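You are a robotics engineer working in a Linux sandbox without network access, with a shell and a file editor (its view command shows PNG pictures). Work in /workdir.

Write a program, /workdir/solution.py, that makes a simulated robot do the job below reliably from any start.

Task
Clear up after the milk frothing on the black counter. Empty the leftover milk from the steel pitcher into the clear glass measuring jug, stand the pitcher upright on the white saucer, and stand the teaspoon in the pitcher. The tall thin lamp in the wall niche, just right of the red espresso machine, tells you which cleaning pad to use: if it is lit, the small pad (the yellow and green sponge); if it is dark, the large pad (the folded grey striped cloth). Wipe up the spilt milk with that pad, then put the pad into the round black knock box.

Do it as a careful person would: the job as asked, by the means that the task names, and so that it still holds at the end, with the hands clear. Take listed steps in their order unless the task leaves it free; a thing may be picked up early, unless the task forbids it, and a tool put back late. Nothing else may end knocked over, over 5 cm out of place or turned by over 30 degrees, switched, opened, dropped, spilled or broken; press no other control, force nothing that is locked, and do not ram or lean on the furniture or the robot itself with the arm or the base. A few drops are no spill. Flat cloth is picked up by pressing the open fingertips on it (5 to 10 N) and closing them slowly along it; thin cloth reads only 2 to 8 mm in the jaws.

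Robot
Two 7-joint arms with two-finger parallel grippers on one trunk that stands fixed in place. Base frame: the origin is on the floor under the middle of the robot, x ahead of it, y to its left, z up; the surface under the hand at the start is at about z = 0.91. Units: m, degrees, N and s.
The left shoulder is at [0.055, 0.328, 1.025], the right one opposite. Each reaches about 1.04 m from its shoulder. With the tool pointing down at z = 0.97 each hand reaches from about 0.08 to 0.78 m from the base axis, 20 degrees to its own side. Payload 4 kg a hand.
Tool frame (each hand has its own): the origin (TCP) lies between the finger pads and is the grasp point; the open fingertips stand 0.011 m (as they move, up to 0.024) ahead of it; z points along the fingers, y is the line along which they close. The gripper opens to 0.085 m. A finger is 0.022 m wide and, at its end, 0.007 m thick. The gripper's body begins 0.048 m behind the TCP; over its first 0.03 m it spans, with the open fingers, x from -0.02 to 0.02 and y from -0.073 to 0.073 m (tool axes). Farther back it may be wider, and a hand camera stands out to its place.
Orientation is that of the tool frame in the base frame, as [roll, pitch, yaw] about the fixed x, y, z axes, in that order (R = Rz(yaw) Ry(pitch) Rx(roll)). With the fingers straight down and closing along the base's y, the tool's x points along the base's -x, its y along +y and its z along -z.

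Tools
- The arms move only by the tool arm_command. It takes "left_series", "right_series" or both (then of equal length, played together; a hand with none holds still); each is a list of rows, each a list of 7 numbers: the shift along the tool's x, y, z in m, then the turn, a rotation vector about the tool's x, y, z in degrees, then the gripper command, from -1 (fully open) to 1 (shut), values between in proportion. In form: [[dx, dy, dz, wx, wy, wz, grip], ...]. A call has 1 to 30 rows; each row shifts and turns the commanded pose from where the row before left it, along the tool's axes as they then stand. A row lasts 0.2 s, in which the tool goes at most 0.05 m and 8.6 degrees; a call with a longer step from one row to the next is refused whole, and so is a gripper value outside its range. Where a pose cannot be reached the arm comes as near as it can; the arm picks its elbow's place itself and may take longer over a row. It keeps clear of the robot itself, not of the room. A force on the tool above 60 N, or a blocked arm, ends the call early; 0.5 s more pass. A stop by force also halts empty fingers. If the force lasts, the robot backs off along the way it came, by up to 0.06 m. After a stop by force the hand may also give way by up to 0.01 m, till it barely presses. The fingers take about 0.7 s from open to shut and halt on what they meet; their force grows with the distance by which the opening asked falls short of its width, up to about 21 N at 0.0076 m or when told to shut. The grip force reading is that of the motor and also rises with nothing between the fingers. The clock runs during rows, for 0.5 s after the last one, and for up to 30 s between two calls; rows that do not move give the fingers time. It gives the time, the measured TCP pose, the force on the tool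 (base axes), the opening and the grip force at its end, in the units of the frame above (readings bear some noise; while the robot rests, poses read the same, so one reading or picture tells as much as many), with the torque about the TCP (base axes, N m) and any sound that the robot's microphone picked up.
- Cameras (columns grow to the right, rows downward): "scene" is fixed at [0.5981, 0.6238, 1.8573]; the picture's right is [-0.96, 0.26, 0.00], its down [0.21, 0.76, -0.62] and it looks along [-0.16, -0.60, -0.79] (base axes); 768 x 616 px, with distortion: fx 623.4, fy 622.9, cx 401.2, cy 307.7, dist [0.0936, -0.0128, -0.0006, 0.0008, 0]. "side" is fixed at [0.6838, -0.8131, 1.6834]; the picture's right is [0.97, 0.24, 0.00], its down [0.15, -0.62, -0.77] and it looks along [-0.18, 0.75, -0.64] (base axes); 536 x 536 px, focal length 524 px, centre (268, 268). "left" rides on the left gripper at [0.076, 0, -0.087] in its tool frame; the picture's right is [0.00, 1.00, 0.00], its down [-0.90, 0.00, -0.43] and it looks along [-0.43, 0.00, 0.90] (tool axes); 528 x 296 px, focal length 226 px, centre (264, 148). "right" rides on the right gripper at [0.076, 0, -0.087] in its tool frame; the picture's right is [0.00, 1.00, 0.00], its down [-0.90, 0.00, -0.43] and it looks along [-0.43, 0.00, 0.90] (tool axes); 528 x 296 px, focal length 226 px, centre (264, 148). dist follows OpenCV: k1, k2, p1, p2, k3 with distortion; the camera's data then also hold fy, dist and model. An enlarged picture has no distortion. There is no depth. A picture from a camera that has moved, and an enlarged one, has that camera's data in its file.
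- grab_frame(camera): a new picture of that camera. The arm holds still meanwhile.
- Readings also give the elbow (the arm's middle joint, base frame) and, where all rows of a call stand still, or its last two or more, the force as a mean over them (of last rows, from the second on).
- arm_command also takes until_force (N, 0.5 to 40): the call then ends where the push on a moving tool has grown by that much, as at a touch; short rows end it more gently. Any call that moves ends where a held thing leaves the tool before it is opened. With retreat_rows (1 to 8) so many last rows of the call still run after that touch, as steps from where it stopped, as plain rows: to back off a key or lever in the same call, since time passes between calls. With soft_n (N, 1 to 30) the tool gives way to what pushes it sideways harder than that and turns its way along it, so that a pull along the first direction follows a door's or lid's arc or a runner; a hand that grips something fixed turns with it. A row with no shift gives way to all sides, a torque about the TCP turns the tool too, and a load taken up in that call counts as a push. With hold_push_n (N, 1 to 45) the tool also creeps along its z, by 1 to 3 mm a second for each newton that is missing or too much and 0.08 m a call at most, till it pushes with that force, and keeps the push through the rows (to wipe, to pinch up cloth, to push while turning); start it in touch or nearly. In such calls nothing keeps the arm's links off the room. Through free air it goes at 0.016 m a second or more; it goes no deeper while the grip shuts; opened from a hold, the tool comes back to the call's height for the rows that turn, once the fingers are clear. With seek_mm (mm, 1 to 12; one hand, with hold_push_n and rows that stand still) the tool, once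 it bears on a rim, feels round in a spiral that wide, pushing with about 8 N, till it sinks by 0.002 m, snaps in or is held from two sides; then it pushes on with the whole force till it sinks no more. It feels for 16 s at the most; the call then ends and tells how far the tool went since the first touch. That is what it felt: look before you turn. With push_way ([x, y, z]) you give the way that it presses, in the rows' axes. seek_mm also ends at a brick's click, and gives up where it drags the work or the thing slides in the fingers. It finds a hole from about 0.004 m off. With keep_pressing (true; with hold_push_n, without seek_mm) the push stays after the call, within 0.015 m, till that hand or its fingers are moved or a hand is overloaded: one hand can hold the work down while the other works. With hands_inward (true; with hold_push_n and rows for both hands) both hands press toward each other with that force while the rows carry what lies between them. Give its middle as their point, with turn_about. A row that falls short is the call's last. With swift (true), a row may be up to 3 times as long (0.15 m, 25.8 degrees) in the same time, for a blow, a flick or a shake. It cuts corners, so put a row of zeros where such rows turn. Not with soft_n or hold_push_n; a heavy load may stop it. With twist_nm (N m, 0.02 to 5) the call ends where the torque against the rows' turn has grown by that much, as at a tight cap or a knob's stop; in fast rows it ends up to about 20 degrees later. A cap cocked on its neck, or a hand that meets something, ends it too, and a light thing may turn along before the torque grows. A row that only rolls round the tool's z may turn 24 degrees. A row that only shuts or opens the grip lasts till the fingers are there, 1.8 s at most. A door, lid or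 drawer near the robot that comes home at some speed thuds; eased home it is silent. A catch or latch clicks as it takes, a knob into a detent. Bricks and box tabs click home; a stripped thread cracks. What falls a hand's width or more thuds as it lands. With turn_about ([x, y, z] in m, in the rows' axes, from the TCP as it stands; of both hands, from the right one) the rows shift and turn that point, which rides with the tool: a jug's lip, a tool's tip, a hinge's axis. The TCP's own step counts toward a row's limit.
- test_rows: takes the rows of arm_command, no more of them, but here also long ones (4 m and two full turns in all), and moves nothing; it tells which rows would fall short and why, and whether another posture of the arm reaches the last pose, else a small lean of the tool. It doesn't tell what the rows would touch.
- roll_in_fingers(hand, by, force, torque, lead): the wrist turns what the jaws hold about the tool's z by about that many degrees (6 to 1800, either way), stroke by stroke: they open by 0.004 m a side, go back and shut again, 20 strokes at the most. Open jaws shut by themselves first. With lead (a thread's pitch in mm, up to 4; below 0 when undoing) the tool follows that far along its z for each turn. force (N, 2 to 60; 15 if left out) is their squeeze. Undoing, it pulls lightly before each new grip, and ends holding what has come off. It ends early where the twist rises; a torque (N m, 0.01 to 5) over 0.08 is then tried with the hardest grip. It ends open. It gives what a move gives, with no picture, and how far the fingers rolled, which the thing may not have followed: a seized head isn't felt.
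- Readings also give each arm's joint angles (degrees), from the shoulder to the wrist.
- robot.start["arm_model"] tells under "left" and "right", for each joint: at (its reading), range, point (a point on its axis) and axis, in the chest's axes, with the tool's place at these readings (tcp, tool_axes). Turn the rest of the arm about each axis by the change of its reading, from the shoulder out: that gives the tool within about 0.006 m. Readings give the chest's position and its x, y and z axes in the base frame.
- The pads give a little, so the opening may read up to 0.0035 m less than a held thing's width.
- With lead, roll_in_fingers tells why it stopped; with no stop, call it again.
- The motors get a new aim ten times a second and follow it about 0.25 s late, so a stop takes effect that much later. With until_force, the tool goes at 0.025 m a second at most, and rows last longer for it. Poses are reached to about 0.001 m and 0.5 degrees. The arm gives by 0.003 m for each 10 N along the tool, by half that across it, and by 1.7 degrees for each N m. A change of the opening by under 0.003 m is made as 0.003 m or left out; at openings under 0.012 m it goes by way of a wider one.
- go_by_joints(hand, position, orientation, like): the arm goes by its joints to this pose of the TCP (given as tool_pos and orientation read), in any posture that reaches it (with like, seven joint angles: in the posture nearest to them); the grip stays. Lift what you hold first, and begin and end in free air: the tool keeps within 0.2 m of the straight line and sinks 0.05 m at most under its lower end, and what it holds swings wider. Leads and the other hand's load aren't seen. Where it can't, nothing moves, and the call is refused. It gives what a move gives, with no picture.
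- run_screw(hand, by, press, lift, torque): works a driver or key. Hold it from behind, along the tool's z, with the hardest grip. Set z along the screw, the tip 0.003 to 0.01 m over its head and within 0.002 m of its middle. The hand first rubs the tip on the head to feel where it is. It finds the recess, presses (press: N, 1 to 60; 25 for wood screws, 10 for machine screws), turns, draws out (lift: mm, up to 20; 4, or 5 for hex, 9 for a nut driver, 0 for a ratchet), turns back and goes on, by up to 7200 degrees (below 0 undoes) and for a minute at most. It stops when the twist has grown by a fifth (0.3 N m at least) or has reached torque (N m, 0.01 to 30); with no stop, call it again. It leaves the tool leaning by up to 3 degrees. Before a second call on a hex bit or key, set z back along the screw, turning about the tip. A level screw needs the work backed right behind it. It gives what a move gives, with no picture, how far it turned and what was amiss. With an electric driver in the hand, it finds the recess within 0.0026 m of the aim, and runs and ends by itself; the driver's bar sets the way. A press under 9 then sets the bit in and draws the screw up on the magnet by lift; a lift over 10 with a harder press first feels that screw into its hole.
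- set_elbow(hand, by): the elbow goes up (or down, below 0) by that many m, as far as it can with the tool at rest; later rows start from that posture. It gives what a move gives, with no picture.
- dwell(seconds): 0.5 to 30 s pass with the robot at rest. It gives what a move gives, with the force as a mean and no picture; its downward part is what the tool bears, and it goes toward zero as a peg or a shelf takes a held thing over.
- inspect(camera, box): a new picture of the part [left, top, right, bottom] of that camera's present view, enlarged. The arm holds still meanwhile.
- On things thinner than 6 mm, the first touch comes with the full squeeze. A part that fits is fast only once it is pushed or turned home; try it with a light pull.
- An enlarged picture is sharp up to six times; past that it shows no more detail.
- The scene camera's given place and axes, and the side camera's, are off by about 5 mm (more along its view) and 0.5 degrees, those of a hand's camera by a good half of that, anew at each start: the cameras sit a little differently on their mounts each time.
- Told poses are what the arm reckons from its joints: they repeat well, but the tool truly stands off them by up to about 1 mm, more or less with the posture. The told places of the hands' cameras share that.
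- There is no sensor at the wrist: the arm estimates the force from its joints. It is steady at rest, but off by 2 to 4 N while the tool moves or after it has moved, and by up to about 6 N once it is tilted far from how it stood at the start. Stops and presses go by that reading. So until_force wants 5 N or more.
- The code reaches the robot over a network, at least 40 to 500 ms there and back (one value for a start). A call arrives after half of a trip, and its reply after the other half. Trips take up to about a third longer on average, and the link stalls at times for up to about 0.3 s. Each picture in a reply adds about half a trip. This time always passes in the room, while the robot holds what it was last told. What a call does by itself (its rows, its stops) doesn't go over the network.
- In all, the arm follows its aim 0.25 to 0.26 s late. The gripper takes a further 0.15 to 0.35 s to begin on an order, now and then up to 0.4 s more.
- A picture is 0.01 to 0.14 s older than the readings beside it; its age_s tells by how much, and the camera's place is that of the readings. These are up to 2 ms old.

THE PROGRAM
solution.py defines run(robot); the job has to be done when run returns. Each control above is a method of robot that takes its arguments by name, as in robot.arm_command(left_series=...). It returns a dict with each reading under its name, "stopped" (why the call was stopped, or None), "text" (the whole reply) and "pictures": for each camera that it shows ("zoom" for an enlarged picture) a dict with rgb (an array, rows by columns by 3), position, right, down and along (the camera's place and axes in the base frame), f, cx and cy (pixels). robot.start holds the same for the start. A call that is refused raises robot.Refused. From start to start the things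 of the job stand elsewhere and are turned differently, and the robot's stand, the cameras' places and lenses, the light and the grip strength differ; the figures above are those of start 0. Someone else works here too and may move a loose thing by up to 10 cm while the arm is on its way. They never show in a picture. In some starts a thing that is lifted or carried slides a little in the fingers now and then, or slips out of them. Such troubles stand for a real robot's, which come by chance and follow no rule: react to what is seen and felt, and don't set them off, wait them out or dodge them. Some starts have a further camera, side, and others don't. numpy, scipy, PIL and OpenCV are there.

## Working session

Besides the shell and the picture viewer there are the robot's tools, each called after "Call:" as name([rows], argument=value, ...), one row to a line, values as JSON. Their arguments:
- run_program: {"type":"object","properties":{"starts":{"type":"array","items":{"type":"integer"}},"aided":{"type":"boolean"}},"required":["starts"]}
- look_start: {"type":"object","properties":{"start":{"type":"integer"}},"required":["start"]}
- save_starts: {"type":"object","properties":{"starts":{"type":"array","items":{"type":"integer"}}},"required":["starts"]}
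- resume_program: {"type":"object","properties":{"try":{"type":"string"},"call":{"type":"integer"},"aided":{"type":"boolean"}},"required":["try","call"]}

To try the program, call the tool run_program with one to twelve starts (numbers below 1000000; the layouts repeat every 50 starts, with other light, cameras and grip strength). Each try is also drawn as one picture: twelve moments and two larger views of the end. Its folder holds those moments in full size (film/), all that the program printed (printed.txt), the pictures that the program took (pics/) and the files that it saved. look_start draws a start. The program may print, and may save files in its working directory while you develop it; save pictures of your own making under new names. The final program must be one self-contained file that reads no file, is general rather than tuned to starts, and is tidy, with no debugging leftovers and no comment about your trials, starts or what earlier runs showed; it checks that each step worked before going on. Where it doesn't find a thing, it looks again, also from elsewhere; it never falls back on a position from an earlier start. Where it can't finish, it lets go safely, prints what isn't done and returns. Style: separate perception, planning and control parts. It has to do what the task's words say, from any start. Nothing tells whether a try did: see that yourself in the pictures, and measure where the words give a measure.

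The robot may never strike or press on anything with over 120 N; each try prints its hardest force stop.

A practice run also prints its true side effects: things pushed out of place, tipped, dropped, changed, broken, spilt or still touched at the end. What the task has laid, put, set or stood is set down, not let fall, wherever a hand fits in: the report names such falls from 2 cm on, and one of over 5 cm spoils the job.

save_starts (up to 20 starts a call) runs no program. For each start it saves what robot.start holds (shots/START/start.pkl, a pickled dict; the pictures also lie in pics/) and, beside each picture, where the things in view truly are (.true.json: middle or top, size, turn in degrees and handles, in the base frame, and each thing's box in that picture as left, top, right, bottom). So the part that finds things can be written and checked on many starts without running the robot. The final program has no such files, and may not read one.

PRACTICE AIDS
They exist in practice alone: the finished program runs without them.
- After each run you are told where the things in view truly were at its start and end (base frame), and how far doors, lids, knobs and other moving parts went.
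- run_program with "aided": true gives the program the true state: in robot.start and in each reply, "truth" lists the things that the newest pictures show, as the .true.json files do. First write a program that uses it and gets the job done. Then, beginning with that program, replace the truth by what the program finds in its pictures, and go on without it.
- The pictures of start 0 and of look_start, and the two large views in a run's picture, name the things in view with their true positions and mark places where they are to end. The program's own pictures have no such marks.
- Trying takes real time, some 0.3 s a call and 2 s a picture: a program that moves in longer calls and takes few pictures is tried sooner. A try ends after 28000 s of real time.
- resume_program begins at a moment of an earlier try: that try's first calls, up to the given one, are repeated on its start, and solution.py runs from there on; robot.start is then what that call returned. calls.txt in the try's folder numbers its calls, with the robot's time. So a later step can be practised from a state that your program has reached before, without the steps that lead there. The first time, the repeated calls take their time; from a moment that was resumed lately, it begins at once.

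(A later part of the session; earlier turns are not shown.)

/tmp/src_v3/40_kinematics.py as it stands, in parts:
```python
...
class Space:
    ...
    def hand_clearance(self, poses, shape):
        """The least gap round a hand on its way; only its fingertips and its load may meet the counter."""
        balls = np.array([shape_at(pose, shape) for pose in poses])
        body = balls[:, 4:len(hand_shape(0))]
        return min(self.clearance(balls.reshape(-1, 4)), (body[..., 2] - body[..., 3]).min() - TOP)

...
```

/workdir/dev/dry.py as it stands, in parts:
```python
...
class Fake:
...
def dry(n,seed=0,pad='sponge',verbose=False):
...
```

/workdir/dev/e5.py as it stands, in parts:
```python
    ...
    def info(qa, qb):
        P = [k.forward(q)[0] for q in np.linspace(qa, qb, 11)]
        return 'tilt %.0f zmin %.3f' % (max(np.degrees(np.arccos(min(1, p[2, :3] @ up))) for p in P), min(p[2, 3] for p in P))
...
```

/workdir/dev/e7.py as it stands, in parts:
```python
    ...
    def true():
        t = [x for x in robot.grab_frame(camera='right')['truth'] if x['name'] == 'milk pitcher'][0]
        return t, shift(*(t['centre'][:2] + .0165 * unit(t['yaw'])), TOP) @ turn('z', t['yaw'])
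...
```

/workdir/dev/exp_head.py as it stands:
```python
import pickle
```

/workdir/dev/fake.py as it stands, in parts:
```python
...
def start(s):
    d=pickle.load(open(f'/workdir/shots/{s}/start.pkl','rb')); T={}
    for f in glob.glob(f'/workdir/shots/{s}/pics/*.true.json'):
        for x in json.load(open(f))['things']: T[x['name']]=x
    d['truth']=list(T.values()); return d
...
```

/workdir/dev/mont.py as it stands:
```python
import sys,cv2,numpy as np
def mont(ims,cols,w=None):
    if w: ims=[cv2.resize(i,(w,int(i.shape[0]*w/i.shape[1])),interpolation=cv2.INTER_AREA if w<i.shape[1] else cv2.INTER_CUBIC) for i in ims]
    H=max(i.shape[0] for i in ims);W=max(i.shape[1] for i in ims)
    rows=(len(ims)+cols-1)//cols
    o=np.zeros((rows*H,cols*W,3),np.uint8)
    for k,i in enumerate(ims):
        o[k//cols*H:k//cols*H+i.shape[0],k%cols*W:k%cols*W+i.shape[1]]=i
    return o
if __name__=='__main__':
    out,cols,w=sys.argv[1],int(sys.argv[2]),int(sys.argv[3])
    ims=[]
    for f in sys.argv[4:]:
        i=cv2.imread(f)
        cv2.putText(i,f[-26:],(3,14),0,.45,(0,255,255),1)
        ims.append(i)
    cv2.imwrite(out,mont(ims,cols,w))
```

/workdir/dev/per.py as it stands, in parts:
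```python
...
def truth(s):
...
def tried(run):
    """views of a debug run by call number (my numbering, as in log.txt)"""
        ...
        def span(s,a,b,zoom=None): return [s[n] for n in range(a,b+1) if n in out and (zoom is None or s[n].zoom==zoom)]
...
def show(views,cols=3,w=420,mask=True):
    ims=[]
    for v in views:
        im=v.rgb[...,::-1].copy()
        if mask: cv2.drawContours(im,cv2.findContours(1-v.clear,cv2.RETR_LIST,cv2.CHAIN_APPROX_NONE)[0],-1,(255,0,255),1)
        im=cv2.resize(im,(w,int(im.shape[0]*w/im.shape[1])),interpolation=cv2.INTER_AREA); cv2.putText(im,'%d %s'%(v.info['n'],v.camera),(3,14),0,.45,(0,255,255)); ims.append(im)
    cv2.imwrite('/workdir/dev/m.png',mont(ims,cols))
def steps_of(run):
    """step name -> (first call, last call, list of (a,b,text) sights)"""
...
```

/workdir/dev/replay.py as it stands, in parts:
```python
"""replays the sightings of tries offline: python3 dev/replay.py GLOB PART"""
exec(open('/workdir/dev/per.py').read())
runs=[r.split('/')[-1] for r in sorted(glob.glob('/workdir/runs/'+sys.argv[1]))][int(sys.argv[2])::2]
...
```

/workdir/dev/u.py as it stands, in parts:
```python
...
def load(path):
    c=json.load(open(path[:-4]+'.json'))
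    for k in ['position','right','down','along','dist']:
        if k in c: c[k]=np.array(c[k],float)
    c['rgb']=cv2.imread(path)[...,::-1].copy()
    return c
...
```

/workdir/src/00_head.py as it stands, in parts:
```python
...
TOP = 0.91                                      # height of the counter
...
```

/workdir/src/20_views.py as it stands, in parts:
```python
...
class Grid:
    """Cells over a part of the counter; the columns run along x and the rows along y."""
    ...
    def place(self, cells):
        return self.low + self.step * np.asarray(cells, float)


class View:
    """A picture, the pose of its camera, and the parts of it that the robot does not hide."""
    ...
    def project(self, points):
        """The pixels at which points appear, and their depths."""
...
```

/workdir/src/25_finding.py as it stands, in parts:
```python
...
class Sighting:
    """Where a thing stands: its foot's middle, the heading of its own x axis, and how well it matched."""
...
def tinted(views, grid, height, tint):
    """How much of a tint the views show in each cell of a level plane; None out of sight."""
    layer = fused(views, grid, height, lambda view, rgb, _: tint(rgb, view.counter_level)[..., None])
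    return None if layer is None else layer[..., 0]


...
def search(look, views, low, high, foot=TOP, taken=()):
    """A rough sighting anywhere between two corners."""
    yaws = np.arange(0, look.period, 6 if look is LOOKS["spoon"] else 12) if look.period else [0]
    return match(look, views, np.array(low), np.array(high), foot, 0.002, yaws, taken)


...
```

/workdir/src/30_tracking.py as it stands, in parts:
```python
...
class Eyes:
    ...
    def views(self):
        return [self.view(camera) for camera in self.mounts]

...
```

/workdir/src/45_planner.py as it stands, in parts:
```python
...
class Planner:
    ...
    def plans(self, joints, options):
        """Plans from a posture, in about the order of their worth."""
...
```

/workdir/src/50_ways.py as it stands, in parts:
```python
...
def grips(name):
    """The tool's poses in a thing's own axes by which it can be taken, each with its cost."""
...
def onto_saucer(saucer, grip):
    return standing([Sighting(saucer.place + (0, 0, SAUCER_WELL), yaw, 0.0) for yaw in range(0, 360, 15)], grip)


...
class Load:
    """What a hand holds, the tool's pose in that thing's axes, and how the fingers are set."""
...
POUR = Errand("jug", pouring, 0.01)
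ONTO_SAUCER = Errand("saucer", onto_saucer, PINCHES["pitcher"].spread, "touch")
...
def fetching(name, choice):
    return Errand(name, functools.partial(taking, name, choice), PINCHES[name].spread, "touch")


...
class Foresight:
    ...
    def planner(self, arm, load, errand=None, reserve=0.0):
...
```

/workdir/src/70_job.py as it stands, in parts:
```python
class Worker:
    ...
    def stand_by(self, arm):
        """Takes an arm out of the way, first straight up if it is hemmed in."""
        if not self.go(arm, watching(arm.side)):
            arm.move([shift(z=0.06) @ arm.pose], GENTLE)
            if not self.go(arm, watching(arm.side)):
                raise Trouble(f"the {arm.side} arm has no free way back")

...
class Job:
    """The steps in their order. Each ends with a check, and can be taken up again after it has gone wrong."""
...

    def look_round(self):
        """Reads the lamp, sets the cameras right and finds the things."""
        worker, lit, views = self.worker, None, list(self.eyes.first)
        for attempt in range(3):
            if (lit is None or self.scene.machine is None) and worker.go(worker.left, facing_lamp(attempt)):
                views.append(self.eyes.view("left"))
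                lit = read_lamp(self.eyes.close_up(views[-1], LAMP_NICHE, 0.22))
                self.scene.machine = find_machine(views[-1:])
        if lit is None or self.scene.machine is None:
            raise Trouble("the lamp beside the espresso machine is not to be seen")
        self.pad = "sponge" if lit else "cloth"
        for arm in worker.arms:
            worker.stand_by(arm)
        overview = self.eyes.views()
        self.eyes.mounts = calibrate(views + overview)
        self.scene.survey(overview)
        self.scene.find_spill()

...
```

View /workdir/runs/029_start70/film.png

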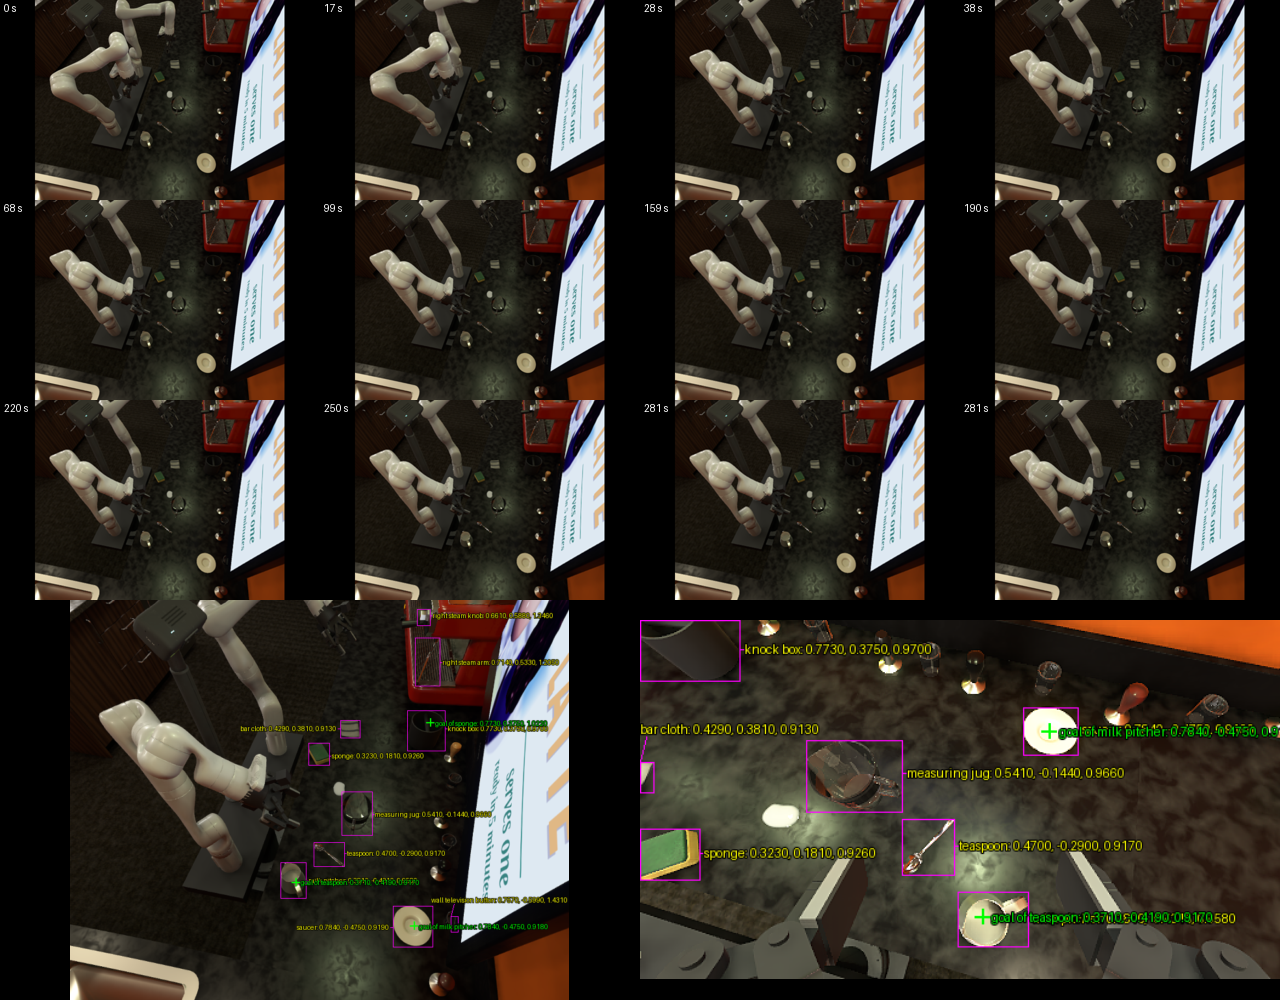

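```bash
cd /workdir; cat > dev/why70.py <<'E'
import sys
src=open('/workdir/dev/dry.py').read().split("if __name__")[0]; exec(src)
d=pickle.load(open('runs/029_start70/views.pkl','rb'))[-1]
job=Job(Fake(20)); sc=job.scene; w=job.worker; sc.machine=np.array([.668,.568])
for arm in w.arms: w.stand_by(arm)
sc.things={k:Sighting(p,y,.5) for k,(p,y) in d['things'].items()}; sc.spill=d['spill']
print({k:(v.place.round(4),round(v.yaw)) for k,v in sc.things.items()}, sc.spill.mean(0), np.ptp(sc.spill,axis=0))
f=w.foresight; arm=w.right
p=next(f.plans(arm,arm.joints,None,fetching('pitcher',grips('pitcher'))),None); print('take',p and p.cost)
L=Load('pitcher',p.option.detail)
for r in (.008,0):
  for e in (POUR,ONTO_SAUCER):
    q=next(f.plans(arm,p.end,L,e,r),None); print(r,e.target,q and q.cost)
pl=f.planner(arm,L,ONTO_SAUCER)
for o in onto_saucer(sc.things['saucer'],L.grip): print(round(pl.work_space.hand_clearance(o.path,pl.work_shape),4),end=' ')
E
python3 dev/why70.py
python3 - <<'E'
import json,glob
import numpy as np
names={}
for s in range(40):
    T={}
    for f in glob.glob(f'/workdir/shots/{s}/pics/*.true.json'):
        for x in json.load(open(f))['things']: T[x['name']]=x
    st=json.load(open('/workdir/dev/stands.json'))
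    c=np.array(st[str(s)]) if str(s) in st else np.array(T['bar cloth']['centre'][:2])
    m=c+(.243,.177)
    print(s,'m',m.round(3),*['%s %.3f %.3f'%(k[:6],*(np.array(T[k]['centre'][:2])-m)) for k in ('saucer','measuring jug','knock box','milk pitcher','teaspoon','sponge')])
    for k in T: names[k]=names.get(k,0)+1
print(names)
E
```

```text
{'pitcher': (array([ 0.3713, -0.4199,  0.91  ]), 130), 'jug': (array([ 0.5432, -0.1238,  0.91  ]), 90), 'knock box': (array([0.7722, 0.3776, 0.91  ]), 97), 'saucer': (array([ 0.7852, -0.4751,  0.91  ]), 0), 'spoon': (array([ 0.4707, -0.2911,  0.91  ]), 155), 'sponge': (array([0.3219, 0.1829, 0.91  ]), 126), 'cloth': (array([0.4287, 0.3801, 0.91  ]), 104)} [0.4489 0.0194] [0.05  0.072]
take 0.634450854381122
0.008 jug 0.9076990193907293
0.008 saucer None
0 jug 0.9076990193907293
0 saucer None
0.0002 -0.005 -0.012 0.0018 0.0018 0.0018 0.0018 0.0009 -0.0167 -0.0183 -0.0255 -0.0305 -0.0466 -0.0504 -0.0977 -0.1677 -0.2163 -0.24 -0.2373 -0.2084 -0.1552 -0.0813 -0.0414 -0.0214 0 m [0.724 0.658] saucer -0.005 -0.963 measur -0.061 -0.694 knock  0.015 -0.403 milk p -0.162 -0.997 teaspo -0.330 -0.707 sponge -0.320 -0.440
1 m [0.674 0.608] saucer 0.036 -0.903 measur 0.038 -0.514 knock  0.104 -0.226 milk p -0.124 -1.031 teaspo -0.161 -0.795 sponge -0.065 -0.295
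2 m [0.624 0.608] saucer 0.004 -1.005 measur -0.054 -0.695 knock  0.024 -0.321 milk p -0.310 -0.711 teaspo -0.287 -0.992 sponge -0.116 -0.486
3 m [0.674 0.608] saucer -0.019 -0.955 measur -0.030 -0.714 knock  -0.149 -0.349 milk p -0.172 -1.027 teaspo -0.305 -0.732 sponge -0.334 -0.459
4 m [0.724 0.608] saucer 0.066 -0.968 measur 0.072 -0.612 knock  0.033 -0.327 milk p -0.114 -0.629 teaspo -0.325 -0.843 sponge -0.134 -0.390
5 m [0.724 0.658] saucer 0.014 -0.921 measur -0.105 -0.724 knock  0.076 -0.418 milk p -0.275 -0.969 teaspo -0.268 -0.793 sponge -0.337 -0.547
6 m [0.674 0.608] saucer 0.000 -0.876 measur 0.051 -0.550 knock  0.073 -0.231 milk p -0.077 -1.036 teaspo -0.261 -0.736 sponge -0.338 -0.497
7 m [0.724 0.608] saucer 0.068 -1.056 measur 0.068 -0.821 knock  -0.011 -0.103 milk p -0.250 -1.039 teaspo -0.324 -0.783 sponge -0.314 -0.454
8 m [0.624 0.558] saucer 0.038 -0.986 measur 0.042 -0.783 knock  0.025 -0.183 milk p -0.237 -1.032 teaspo -0.147 -0.686 sponge -0.062 -0.509
9 m [0.674 0.608] saucer 0.004 -0.970 measur -0.038 -0.636 knock  -0.020 -0.416 milk p -0.241 -0.920 teaspo -0.342 -0.695 sponge -0.178 -0.293
10 m [0.674 0.558] saucer 0.069 -1.014 measur -0.042 -0.622 knock  -0.059 -0.359 milk p -0.115 -1.049 teaspo -0.049 -0.744 sponge -0.341 -0.375
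11 m [0.674 0.558] saucer 0.023 -0.895 measur -0.049 -0.709 knock  0.076 -0.476 milk p -0.133 -1.064 teaspo -0.306 -0.827 sponge -0.127 -0.244
12 m [0.674 0.608] saucer -0.124 -1.062 measur -0.170 -0.777 knock  0.000 -0.306 milk p 0.043 -0.851 teaspo -0.339 -0.669 sponge -0.319 -0.350
13 m [0.674 0.658] saucer -0.069 -0.899 measur 0.054 -0.594 knock  -0.028 -0.357 milk p -0.262 -0.940 teaspo -0.172 -0.680 sponge -0.190 -0.399
14 m [0.724 0.608] saucer -0.132 -1.025 measur 0.054 -0.577 knock  0.060 -0.166 milk p -0.078 -0.735 teaspo -0.105 -0.827 sponge -0.338 -0.503
15 m [0.674 0.608] saucer 0.052 -1.082 measur -0.137 -0.690 knock  -0.005 -0.512 milk p -0.091 -1.050 teaspo -0.288 -0.936 sponge -0.355 -0.368
16 m [0.624 0.608] saucer -0.052 -1.077 measur 0.036 -0.688 knock  -0.037 -0.200 milk p -0.221 -0.922 teaspo -0.282 -0.714 sponge -0.084 -0.482
17 m [0.624 0.608] saucer 0.010 -0.944 measur -0.070 -0.599 knock  0.030 -0.304 milk p -0.158 -1.096 teaspo -0.177 -0.759 sponge -0.345 -0.423
18 m [0.674 0.558] saucer 0.003 -1.110 measur 0.066 -0.634 knock  0.032 -0.294 milk p -0.246 -0.973 teaspo -0.295 -0.690 sponge -0.280 -0.306
19 m [0.674 0.608] saucer 0.121 -0.957 measur -0.005 -0.776 knock  0.009 -0.476 milk p -0.252 -1.062 teaspo -0.286 -0.796 sponge -0.315 -0.630
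20 m [0.674 0.558] saucer 0.110 -1.033 measur -0.133 -0.702 knock  0.099 -0.183 milk p -0.293 -0.989 teaspo -0.204 -0.848 sponge -0.351 -0.377
21 m [0.674 0.608] saucer 0.071 -1.051 measur -0.079 -0.651 knock  -0.046 -0.135 milk p -0.175 -0.943 teaspo -0.307 -0.843 sponge -0.264 -0.335
22 m [0.674 0.558] saucer -0.239 -0.799 measur 0.018 -0.704 knock  0.069 -0.142 milk p -0.202 -1.060 teaspo -0.292 -0.921 sponge -0.047 -0.313
23 m [0.674 0.608] saucer -0.141 -1.061 measur 0.047 -0.505 knock  -0.189 -0.326 milk p 0.053 -0.843 teaspo -0.311 -0.762 sponge -0.355 -0.288
24 m [0.674 0.608] saucer 0.075 -0.870 measur -0.013 -0.695 knock  0.004 -0.328 milk p -0.346 -0.903 teaspo -0.309 -0.736 sponge -0.013 -0.527
25 m [0.674 0.608] saucer -0.054 -0.947 measur -0.001 -0.459 knock  0.024 -0.189 milk p -0.238 -0.964 teaspo -0.119 -0.690 sponge -0.163 -0.320
26 m [0.674 0.558] saucer -0.055 -1.022 measur 0.048 -0.757 knock  -0.061 -0.151 milk p -0.228 -0.923 teaspo -0.205 -0.683 sponge -0.005 -0.472
27 m [0.724 0.658] saucer -0.033 -0.903 measur 0.058 -0.702 knock  -0.054 -0.404 milk p -0.233 -1.039 teaspo -0.168 -0.812 sponge -0.295 -0.388
28 m [0.674 0.658] saucer -0.101 -1.063 measur 0.013 -0.563 knock  -0.033 -0.205 milk p -0.300 -0.916 teaspo -0.295 -0.780 sponge -0.338 -0.326
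29 m [0.674 0.658] saucer 0.012 -0.823 measur 0.082 -0.571 knock  -0.002 -0.166 milk p -0.107 -0.625 teaspo -0.358 -0.895 sponge -0.339 -0.342
30 m [0.624 0.558] saucer -0.069 -1.035 measur -0.001 -0.547 knock  -0.010 -0.117 milk p -0.286 -0.938 teaspo -0.082 -0.808 sponge -0.184 -0.321
31 m [0.624 0.558] saucer 0.003 -1.014 measur -0.131 -0.708 knock  -0.051 -0.112 milk p -0.149 -0.907 teaspo -0.272 -0.669 sponge -0.059 -0.493
32 m [0.674 0.608] saucer 0.018 -0.955 measur 0.070 -0.501 knock  0.060 -0.192 milk p -0.060 -0.814 teaspo -0.327 -0.621 sponge -0.174 -0.301
33 m [0.624 0.608] saucer -0.087 -1.039 measur -0.034 -0.554 knock  -0.068 -0.346 milk p 0.019 -0.863 teaspo -0.271 -0.677 sponge -0.272 -0.387
34 m [0.674 0.658] saucer -0.097 -1.042 measur 0.053 -0.629 knock  0.091 -0.258 milk p -0.273 -0.950 teaspo -0.218 -0.688 sponge -0.143 -0.328
35 m [0.724 0.558] saucer -0.022 -1.047 measur 0.028 -0.598 knock  0.011 -0.154 milk p -0.183 -0.661 teaspo -0.320 -0.707 sponge -0.041 -0.407
36 m [0.674 0.608] saucer 0.041 -0.679 measur 0.027 -0.463 knock  0.037 -0.164 milk p -0.183 -1.082 teaspo -0.313 -0.943 sponge -0.128 -0.375
37 m [0.724 0.608] saucer 0.052 -0.957 measur 0.013 -0.685 knock  0.037 -0.266 milk p -0.342 -0.767 teaspo -0.349 -0.546 sponge -0.076 -0.540
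38 m [0.674 0.558] saucer 0.019 -1.098 measur 0.056 -0.449 knock  -0.063 -0.119 milk p -0.271 -1.047 teaspo -0.288 -0.791 sponge -0.254 -0.384
39 m [0.624 0.658] saucer 0.020 -0.996 measur 0.029 -0.728 knock  -0.016 -0.225 milk p -0.132 -0.896 teaspo -0.313 -0.853 sponge -0.310 -0.323
{'milk pitcher': 40, 'measuring jug': 40, 'saucer': 40, 'teaspoon': 40, 'sponge': 40, 'knock box': 40, 'bar cloth': 25, 'right steam arm': 22, 'right steam knob': 13, 'tamper': 4, 'tasting glass': 1}
```

```bash
cd /workdir; python3 - <<'E'
import json,glob,re
import numpy as np
st=json.load(open('/workdir/dev/stands.json'))
def m_of(s):
    T={}
    for f in glob.glob(f'/workdir/shots/{s}/pics/*.true.json'):
        for x in json.load(open(f))['things']: T[x['name']]=x
    return (np.array(st[str(s)]) if str(s) in st else np.array(T['bar cloth']['centre'][:2])),T
seen=set()
for f in sorted(glob.glob('runs/02[4-9]_*/log.txt')):
    s=int(re.search(r'start(\d+)',f)[1]); seen.add(s%50)
    for l in open(f):
        if 'MACHINE' in l and 'None' not in l:
            v=np.array([float(x) for x in re.findall(r'[\d.]+',l)]); print(f.split('/')[1],(v-m_of(s%50)[0]).round(3),end=' | ')
print(); print(sorted(seen))
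for s in range(40):
    c,T=m_of(s)
    for f in glob.glob(f'/workdir/shots/{s}/pics/*.true.json'):
        for x in json.load(open(f))['things']:
            if x['name'] in('tamper','tasting glass'): print(s,x['name'],(np.array(x['centre'][:2])-c).round(3),x.get('size'),x['centre'][2])
E
sed -n '/^def find_machine/,/^def /p' src/25_finding.py
```

```text
026_start10 [0.253 0.187] | 026_start14 [0.247 0.193] | 026_start17 [0.251 0.189] | 026_start19 [0.257 0.189] | 026_start22 [0.245 0.191] | 026_start23 [0.245 0.185] | 026_start24 [0.253 0.193] | 026_start31 [0.243 0.187] | 026_start4 [0.255 0.197] | 026_start5 [0.259 0.191] | 026_start7 [0.255 0.197] | 026_start8 [0.243 0.187] | 027_start15 [0.245 0.189] | 027_start16 [0.243 0.189] | 027_start18 [0.241 0.187] | 027_start20 [0.237 0.187] | 027_start25 [0.241 0.189] | 027_start26 [0.241 0.183] | 027_start27 [0.271 0.207] | 027_start28 [0.261 0.199] | 027_start29 [0.257 0.191] | 027_start30 [0.247 0.195] | 027_start33 [0.247 0.193] | 027_start34 [0.261 0.195] | 028_start151 [0.245 0.185] | 028_start252 [0.239 0.189] | 028_start353 [0.249 0.189] | 028_start456 [0.253 0.185] | 028_start559 [0.249 0.197] | 028_start663 [0.265 0.199] | 028_start82 [0.249 0.189] | 028_start85 [0.247 0.183] | 028_start86 [0.249 0.185] | 028_start87 [0.263 0.193] | 028_start88 [0.249 0.187] | 028_start89 [0.247 0.191] | 029_start55 [0.259 0.195] | 029_start57 [0.247 0.189] | 029_start70 [0.237 0.187] | 
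[0, 1, 2, 3, 4, 5, 6, 7, 8, 9, 10, 12, 13, 14, 15, 16, 17, 18, 19, 20, 21, 22, 23, 24, 25, 26, 27, 28, 29, 30, 31, 32, 33, 34, 35, 36, 37, 38, 39]
2 tamper [ 0.473 -0.098] [0.057, 0.057, 0.096] 0.958
2 tasting glass [ 0.477 -0.253] [0.051, 0.05, 0.06] 0.94
2 tamper [ 0.473 -0.098] [0.057, 0.057, 0.096] 0.958
2 tasting glass [ 0.477 -0.253] [0.051, 0.05, 0.06] 0.94
2 tamper [ 0.473 -0.098] [0.057, 0.057, 0.096] 0.958
2 tasting glass [ 0.477 -0.253] [0.051, 0.05, 0.06] 0.94
2 tamper [ 0.473 -0.098] [0.057, 0.057, 0.096] 0.958
2 tasting glass [ 0.477 -0.253] [0.051, 0.05, 0.06] 0.94
21 tamper [ 0.473 -0.098] [0.057, 0.057, 0.096] 0.958
21 tamper [ 0.473 -0.098] [0.057, 0.057, 0.096] 0.958
21 tamper [ 0.473 -0.098] [0.057, 0.057, 0.096] 0.958
21 tamper [ 0.473 -0.098] [0.057, 0.057, 0.096] 0.958
26 tamper [ 0.473 -0.098] [0.057, 0.057, 0.096] 0.958
26 tamper [ 0.473 -0.098] [0.057, 0.057, 0.096] 0.958
26 tamper [ 0.473 -0.098] [0.057, 0.057, 0.096] 0.958
26 tamper [ 0.473 -0.098] [0.057, 0.057, 0.096] 0.958
31 tamper [ 0.473 -0.098] [0.057, 0.057, 0.096] 0.958
31 tamper [ 0.473 -0.098] [0.057, 0.057, 0.096] 0.958
31 tamper [ 0.473 -0.098] [0.057, 0.057, 0.096] 0.958
31 tamper [ 0.473 -0.098] [0.057, 0.057, 0.096] 0.958
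def find_machine(views):
    """The corner of the red espresso machine that points at the robot, or None."""
    grid = Grid((0.4, 0.3), (0.95, 0.9), 0.004)
    red = tinted(views, grid, TOP + 0.05, redness)
    if red is None:
        return None
    labels, count = ndimage.label(ndimage.binary_opening(red > 0.5, iterations=2))
    if count == 0:
        return None
    body = labels == np.bincount(labels[labels > 0]).argmax()
    return np.array([grid.x[body].min(), grid.y[body].min()]) if body.sum() > 400 else None


def read_lamp(view):
```

```bash
cd /workdir; sed -n 1,181p src/20_views.py | grep -n "def \|^class "; cat > dev/rect.py <<'E'
exec(open('/workdir/dev/per.py').read())
V=tried('029_start70'); vs=V.span(10,13); print([v.camera for v in vs]); c=np.array([.431,.381])
ims=[]
xs=np.arange(.25,.62,.0015); ys=np.arange(.25,-1.2,-.0015)
X,Y=np.meshgrid(xs[::-1],ys,indexing='ij')
for v in vs:
    P=np.stack([X+c[0],Y+c[1],np.full_like(X,TOP)],-1).reshape(-1,3)
    uv=v.project(P); uv=uv[0] if isinstance(uv,tuple) else uv
    uv=np.asarray(uv).reshape(*X.shape,-1).astype(np.float32)
    im=cv2.remap(v.rgb[...,::-1].copy(),uv[...,0],uv[...,1],cv2.INTER_LINEAR); im=np.clip(im*1.6,0,255).astype(np.uint8)
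    for x in (.40,.445,.5):
        r=int((xs[-1]-x)/.0015); cv2.line(im,(0,r),(im.shape[1],r),(0,255,0),1); cv2.putText(im,str(x),(3,r-2),0,.4,(0,255,0))
    ims.append(im)
cv2.imwrite('dev/m.png',np.vstack(ims))
E
python3 dev/rect.py
```

```text
3:class Grid:
6:    def __init__(self, low, high, step):
11:    def around(cls, centre, reach, step):
14:    def points(self, height):
17:    def place(self, cells):
21:class View:
24:    def __init__(self, camera, picture, mount, limbs):
37:    def counter_level(self):
42:    def project(self, points):
54:    def sight_past(self, balls):
66:    def without(self, cylinders):
75:    def sample(self, points, step):
86:    def sight_of(self, point, reach):
93:    def box_round(self, point, reach):
103:def strung(chain):
109:def counter_pattern(view, grid):
117:def pattern_shifts(first, second, search, half=14):
132:def peak(scores):
138:def summit(values, index):
145:def mount_effect(view, points):
152:def calibrate(views):
['scene', 'right', 'left', 'side']
```

View /workdir/dev/m.png

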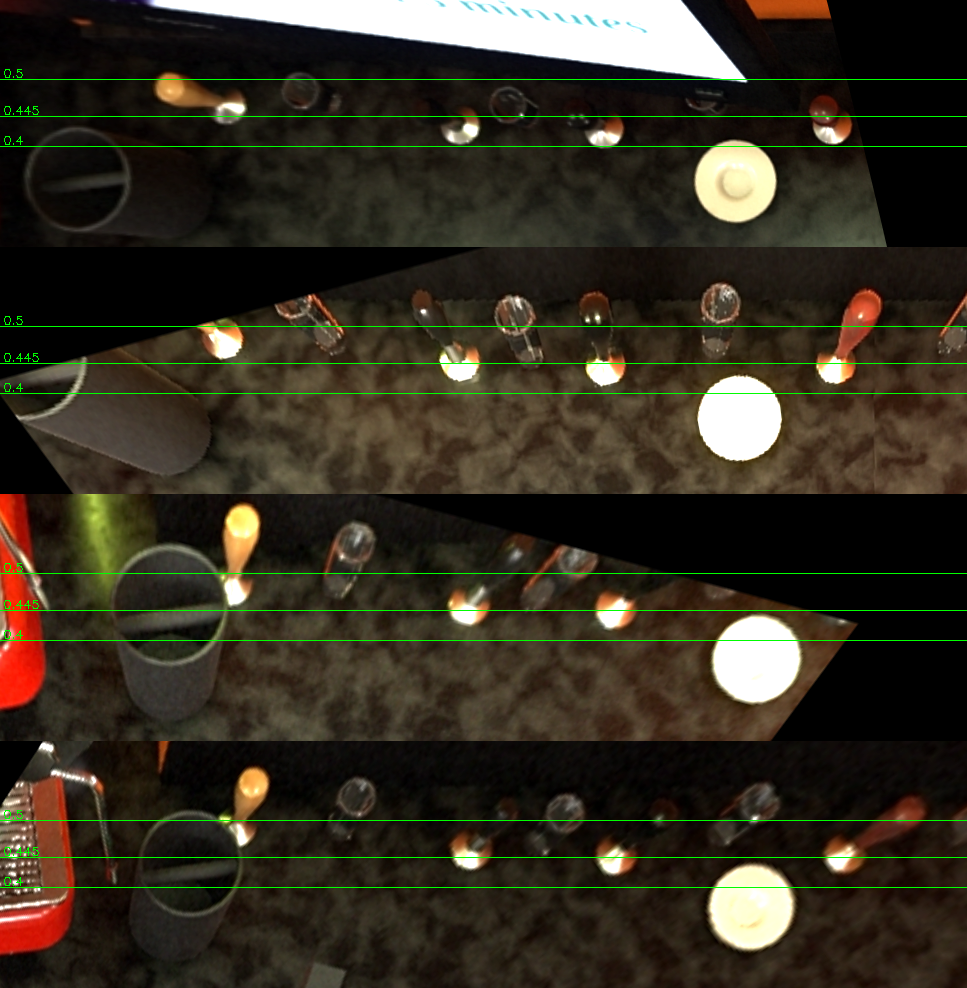

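```bash
cd /workdir; sed -n '/^def tinted/,/^def /p;/^def redness/,/^def /p' src/25_finding.py; cat > dev/mach.py <<'E'
exec(open('/workdir/dev/per.py').read())
import re
st=json.load(open('/workdir/dev/stands.json'))
def cloth_of(s):
    T=truth(s); return np.array(T['cloth'][:2]) if 'cloth' in T else np.array(st[str(s)])
D=[]
for f in sorted(glob.glob('runs/02[6-9]_*/views.pkl')):
    run=f.split('/')[1]; s=int(re.search(r'start(\d+)',f)[1])%50
    try: V=tried(run)
    except AssertionError: continue
    end=steps_of(run)['look_round'][1]; vs=V.span(1,end,False)
    mounts={v.camera:v.info['mount'] for v in vs}
    lamp=vs[0]; raw=View('left',{**lamp.info['picture'],'rgb':lamp.rgb},np.eye(4),lamp.info['limbs'])
    cal=View('left',{**lamp.info['picture'],'rgb':lamp.rgb},mounts['left'],lamp.info['limbs'])
    D.append((run,cloth_of(s),raw,cal,vs[-len(mounts):]))
pickle.dump(D,open('/tmp/mach.pkl','wb'))
def fm(views,h):
    grid = Grid((0.4, 0.3), (0.95, 0.9), 0.002)
    red = tinted(views, grid, TOP + h, redness)
    labels, count = ndimage.label(ndimage.binary_opening(red > 0.5, iterations=4))
    body = labels == np.bincount(labels[labels > 0]).argmax()
    return np.array([grid.x[body].min(), grid.y[body].min()])
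for h in (.0,.02,.03,.05,.07):
    for k,nm in ((2,'raw'),(3,'cal')):
        E=np.array([fm([d[k]],h)-d[1] for d in D]); print(h,nm,E.mean(0),E.std(0),np.ptp(E,axis=0))
E
python3 dev/mach.py
```

```text
def redness(rgb, _):
    return 1.0 * (rgb[..., 0] > 0.2) * (rgb[..., 1] < 0.25 * rgb[..., 0])


def greenness(rgb, _):
def tinted(views, grid, height, tint):
    """How much of a tint the views show in each cell of a level plane; None out of sight."""
    layer = fused(views, grid, height, lambda view, rgb, _: tint(rgb, view.counter_level)[..., None])
    return None if layer is None else layer[..., 0]


def tint_share(views, tint, centre, radius):
0.0 raw [0.3142 0.2523] [0.0118 0.0134] [0.0463 0.064 ]
0.0 cal [0.3135 0.2531] [0.0102 0.013 ] [0.0463 0.0623]
0.02 raw [0.2885 0.2267] [0.0096 0.0088] [0.0363 0.036 ]
0.02 cal [0.2879 0.2271] [0.0084 0.0071] [0.0363 0.0303]
0.03 raw [0.2753 0.2143] [0.0091 0.0071] [0.0343 0.0318]
0.03 cal [0.2744 0.215 ] [0.0077 0.0056] [0.0323 0.02  ]
0.05 raw [0.2493 0.1902] [0.008  0.0053] [0.0323 0.024 ]
0.05 cal [0.2488 0.1906] [0.0065 0.0038] [0.0243 0.0143]
0.07 raw [0.2244 0.1658] [0.0072 0.0039] [0.03  0.018]
0.07 cal [0.2238 0.1664] [0.0057 0.0028] [0.0263 0.0103]
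```

```bash
cd /workdir; cat > dev/mach2.py <<'E'
exec(open('/workdir/dev/per.py').read())
D=pickle.load(open('/tmp/mach.pkl','rb'))
def fm(views,h):
    grid = Grid((0.4, 0.3), (0.95, 0.9), 0.002)
    red = tinted(views, grid, TOP + h, redness)
    labels, count = ndimage.label(ndimage.binary_opening(red > 0.5, iterations=4))
    body = labels == np.bincount(labels[labels > 0]).argmax()
    return np.array([grid.x[body].min(), grid.y[body].min()]),body,grid
R=sorted([((fm([d[3]],.05)[0]-d[1])[0],i) for i,d in enumerate(D)])
print([(D[i][0][4:],D[i][1].round(2).tolist(),round(e,3)) for e,i in R])
ims=[]
for e,i in R[:3]+R[-3:]:
    v=D[i][3]; im=v.rgb[...,::-1].copy(); c=fm([v],.05)[0]
    for p,col in ((c,(0,255,0)),(D[i][1]+(.249,.19),(255,255,0))):
        for q in ((.15,0),(0,.15)):
            a=v.project(np.array([[*p,TOP+.05],[*(p+q),TOP+.05]])); a=a[0] if isinstance(a,tuple) else a
            cv2.line(im,tuple(int(t) for t in a[0][:2]),tuple(int(t) for t in a[1][:2]),col,1)
    ims.append(im)
cv2.imwrite('dev/m.png',mont(ims,2))
E
python3 dev/mach2.py
```

```text
[('start8', [0.38, 0.38], np.float64(0.239)), ('start26', [0.43, 0.38], np.float64(0.239)), ('start22', [0.43, 0.38], np.float64(0.241)), ('start31', [0.38, 0.38], np.float64(0.241)), ('start18', [0.43, 0.38], np.float64(0.241)), ('start30', [0.38, 0.38], np.float64(0.241)), ('start70', [0.43, 0.38], np.float64(0.241)), ('start10', [0.43, 0.38], np.float64(0.243)), ('start151', [0.43, 0.43], np.float64(0.243)), ('start85', [0.48, 0.38], np.float64(0.243)), ('start24', [0.43, 0.43], np.float64(0.245)), ('start20', [0.43, 0.38], np.float64(0.245)), ('start86', [0.43, 0.43], np.float64(0.245)), ('start88', [0.43, 0.38], np.float64(0.245)), ('start17', [0.38, 0.43], np.float64(0.247)), ('start15', [0.43,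 0.43], np.float64(0.247)), ('start252', [0.38, 0.43], np.float64(0.247)), ('start82', [0.43, 0.43], np.float64(0.247)), ('start19', [0.43, 0.43], np.float64(0.249)), ('start16', [0.38, 0.43], np.float64(0.249)), ('start456', [0.43, 0.43], np.float64(0.249)), ('start7', [0.48, 0.43], np.float64(0.249)), ('start57', [0.48, 0.43], np.float64(0.249)), ('start33', [0.38, 0.43], np.float64(0.249)), ('start23', [0.43, 0.43], np.float64(0.249)), ('start25', [0.43, 0.43], np.float64(0.249)), ('start353', [0.43, 0.43], np.float64(0.251)), ('start89', [0.38, 0.48], np.float64(0.251)), ('start559', [0.43, 0.43], np.float64(0.255)), ('start34', [0.43, 0.48], np.float64(0.255)), ('start87', [0.48, 0.43], np.float64(0.255)), ('start663', [0.43, 0.48], np.float64(0.257)), ('start14', [0.48, 0.43], np.float64(0.257)), ('start4', [0.48, 0.43], np.float64(0.257)), ('start28', [0.43, 0.48], np.float64(0.259)), ('start29', [0.43, 0.48], np.float64(0.259)), ('start27', [0.48, 0.48], np.float64(0.259)), ('start55', [0.48, 0.48], np.float64(0.259)), ('start5', [0.48, 0.48], np.float64(0.263))]
```

View /workdir/dev/m.png

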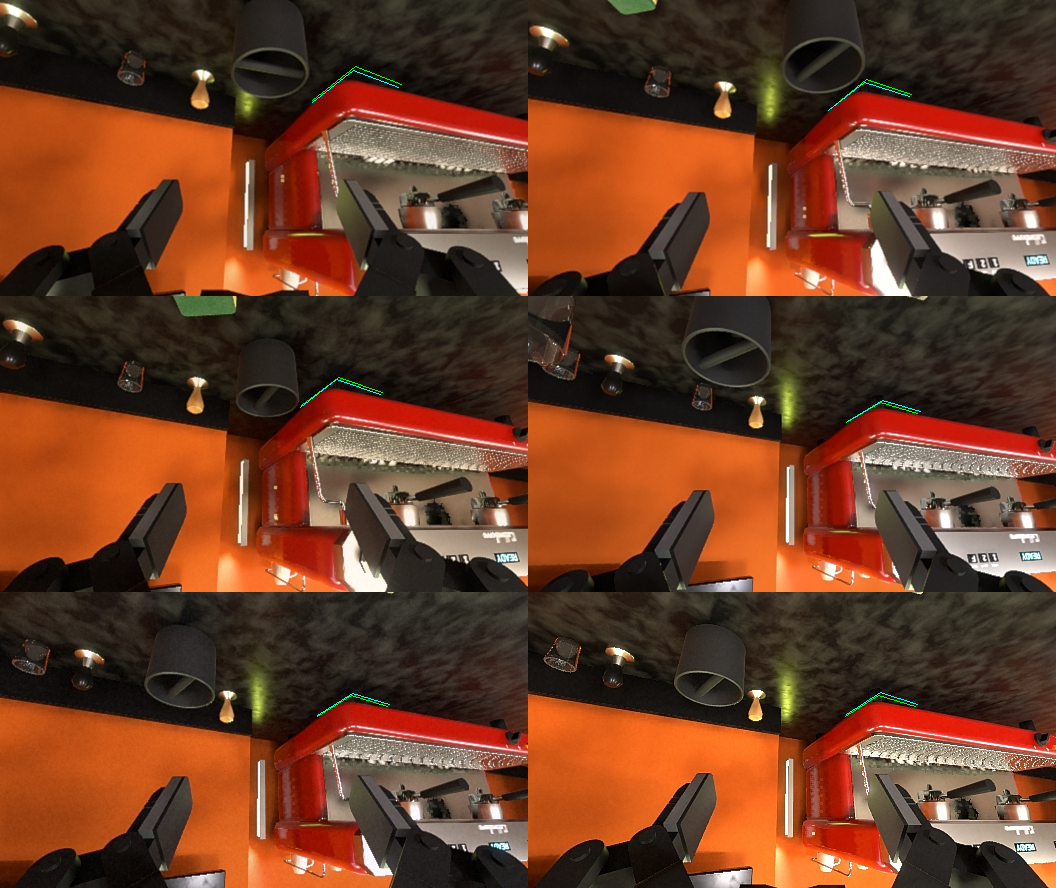

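```bash
cd /workdir; cat > dev/mach3.py <<'E'
exec(open('/workdir/dev/per.py').read())
D=pickle.load(open('/tmp/mach.pkl','rb'))
def fm(views,h,r,step=.004):
    grid = Grid((0.4, 0.3), (0.95, 0.9), step)
    red = tinted(views, grid, TOP + h, redness)
    labels, count = ndimage.label(ndimage.binary_opening(red > 0.5, iterations=2))
    body = labels == np.bincount(labels[labels > 0]).argmax()
    x,y=grid.x[body],grid.y[body]; s=x+y; near=s<s.min()+r
    return np.array([x[near].min(), y[near].min()])
for h in (.03,.05,.07,.09):
  for r in (.04,.08,.15):
    o=[]
    for k,nm in ((2,'raw'),(3,'cal')):
        E=np.array([fm([d[k]],h,r)-d[1] for d in D]); o+=[nm,E.mean(0),E.std(0),np.ptp(E,axis=0)]
    print(h,r,*o)
E
python3 dev/mach3.py
```

```text
0.03 0.04 raw [0.2978 0.2175] [0.0062 0.0115] [0.0243 0.058 ] cal [0.2972 0.218 ] [0.0045 0.0111] [0.0163 0.0543]
0.03 0.08 raw [0.293 0.217] [0.007  0.0111] [0.0283 0.058 ] cal [0.2923 0.2175] [0.0047 0.0108] [0.0203 0.0543]
0.03 0.15 raw [0.2824 0.2151] [0.0064 0.0067] [0.0283 0.0318] cal [0.2816 0.2157] [0.0046 0.005 ] [0.0163 0.0183]
0.05 0.04 raw [0.2752 0.1931] [0.0054 0.0105] [0.022  0.0503] cal [0.275  0.1934] [0.0032 0.0098] [0.014  0.0463]
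0.05 0.08 raw [0.2705 0.1926] [0.006  0.0098] [0.026  0.0503] cal [0.2692 0.193 ] [0.0036 0.0094] [0.014  0.0463]
0.05 0.15 raw [0.2592 0.1907] [0.0049 0.0049] [0.0203 0.024 ] cal [0.2585 0.1914] [0.0031 0.0035] [0.012  0.0143]
0.07 0.04 raw [0.2533 0.1686] [0.004  0.0093] [0.0182 0.0443] cal [0.2523 0.1692] [0.0026 0.0094] [0.0102 0.0423]
0.07 0.08 raw [0.2471 0.1682] [0.0048 0.0086] [0.0197 0.0443] cal [0.2461 0.1688] [0.0027 0.0088] [0.012  0.0423]
0.07 0.15 raw [0.2365 0.1665] [0.0047 0.004 ] [0.0197 0.018 ] cal [0.2362 0.1671] [0.003  0.0027] [0.012  0.0123]
0.09 0.04 raw [0.2312 0.1442] [0.0049 0.0088] [0.0222 0.0423] cal [0.2302 0.1449] [0.0034 0.0094] [0.0122 0.0463]
0.09 0.08 raw [0.2245 0.1438] [0.0045 0.008 ] [0.018  0.0423] cal [0.2239 0.1445] [0.0035 0.0087] [0.0122 0.0463]
0.09 0.15 raw [0.2138 0.1423] [0.0049 0.0042] [0.022  0.0162] cal [0.2131 0.1429] [0.0041 0.0035] [0.02   0.0162]
```

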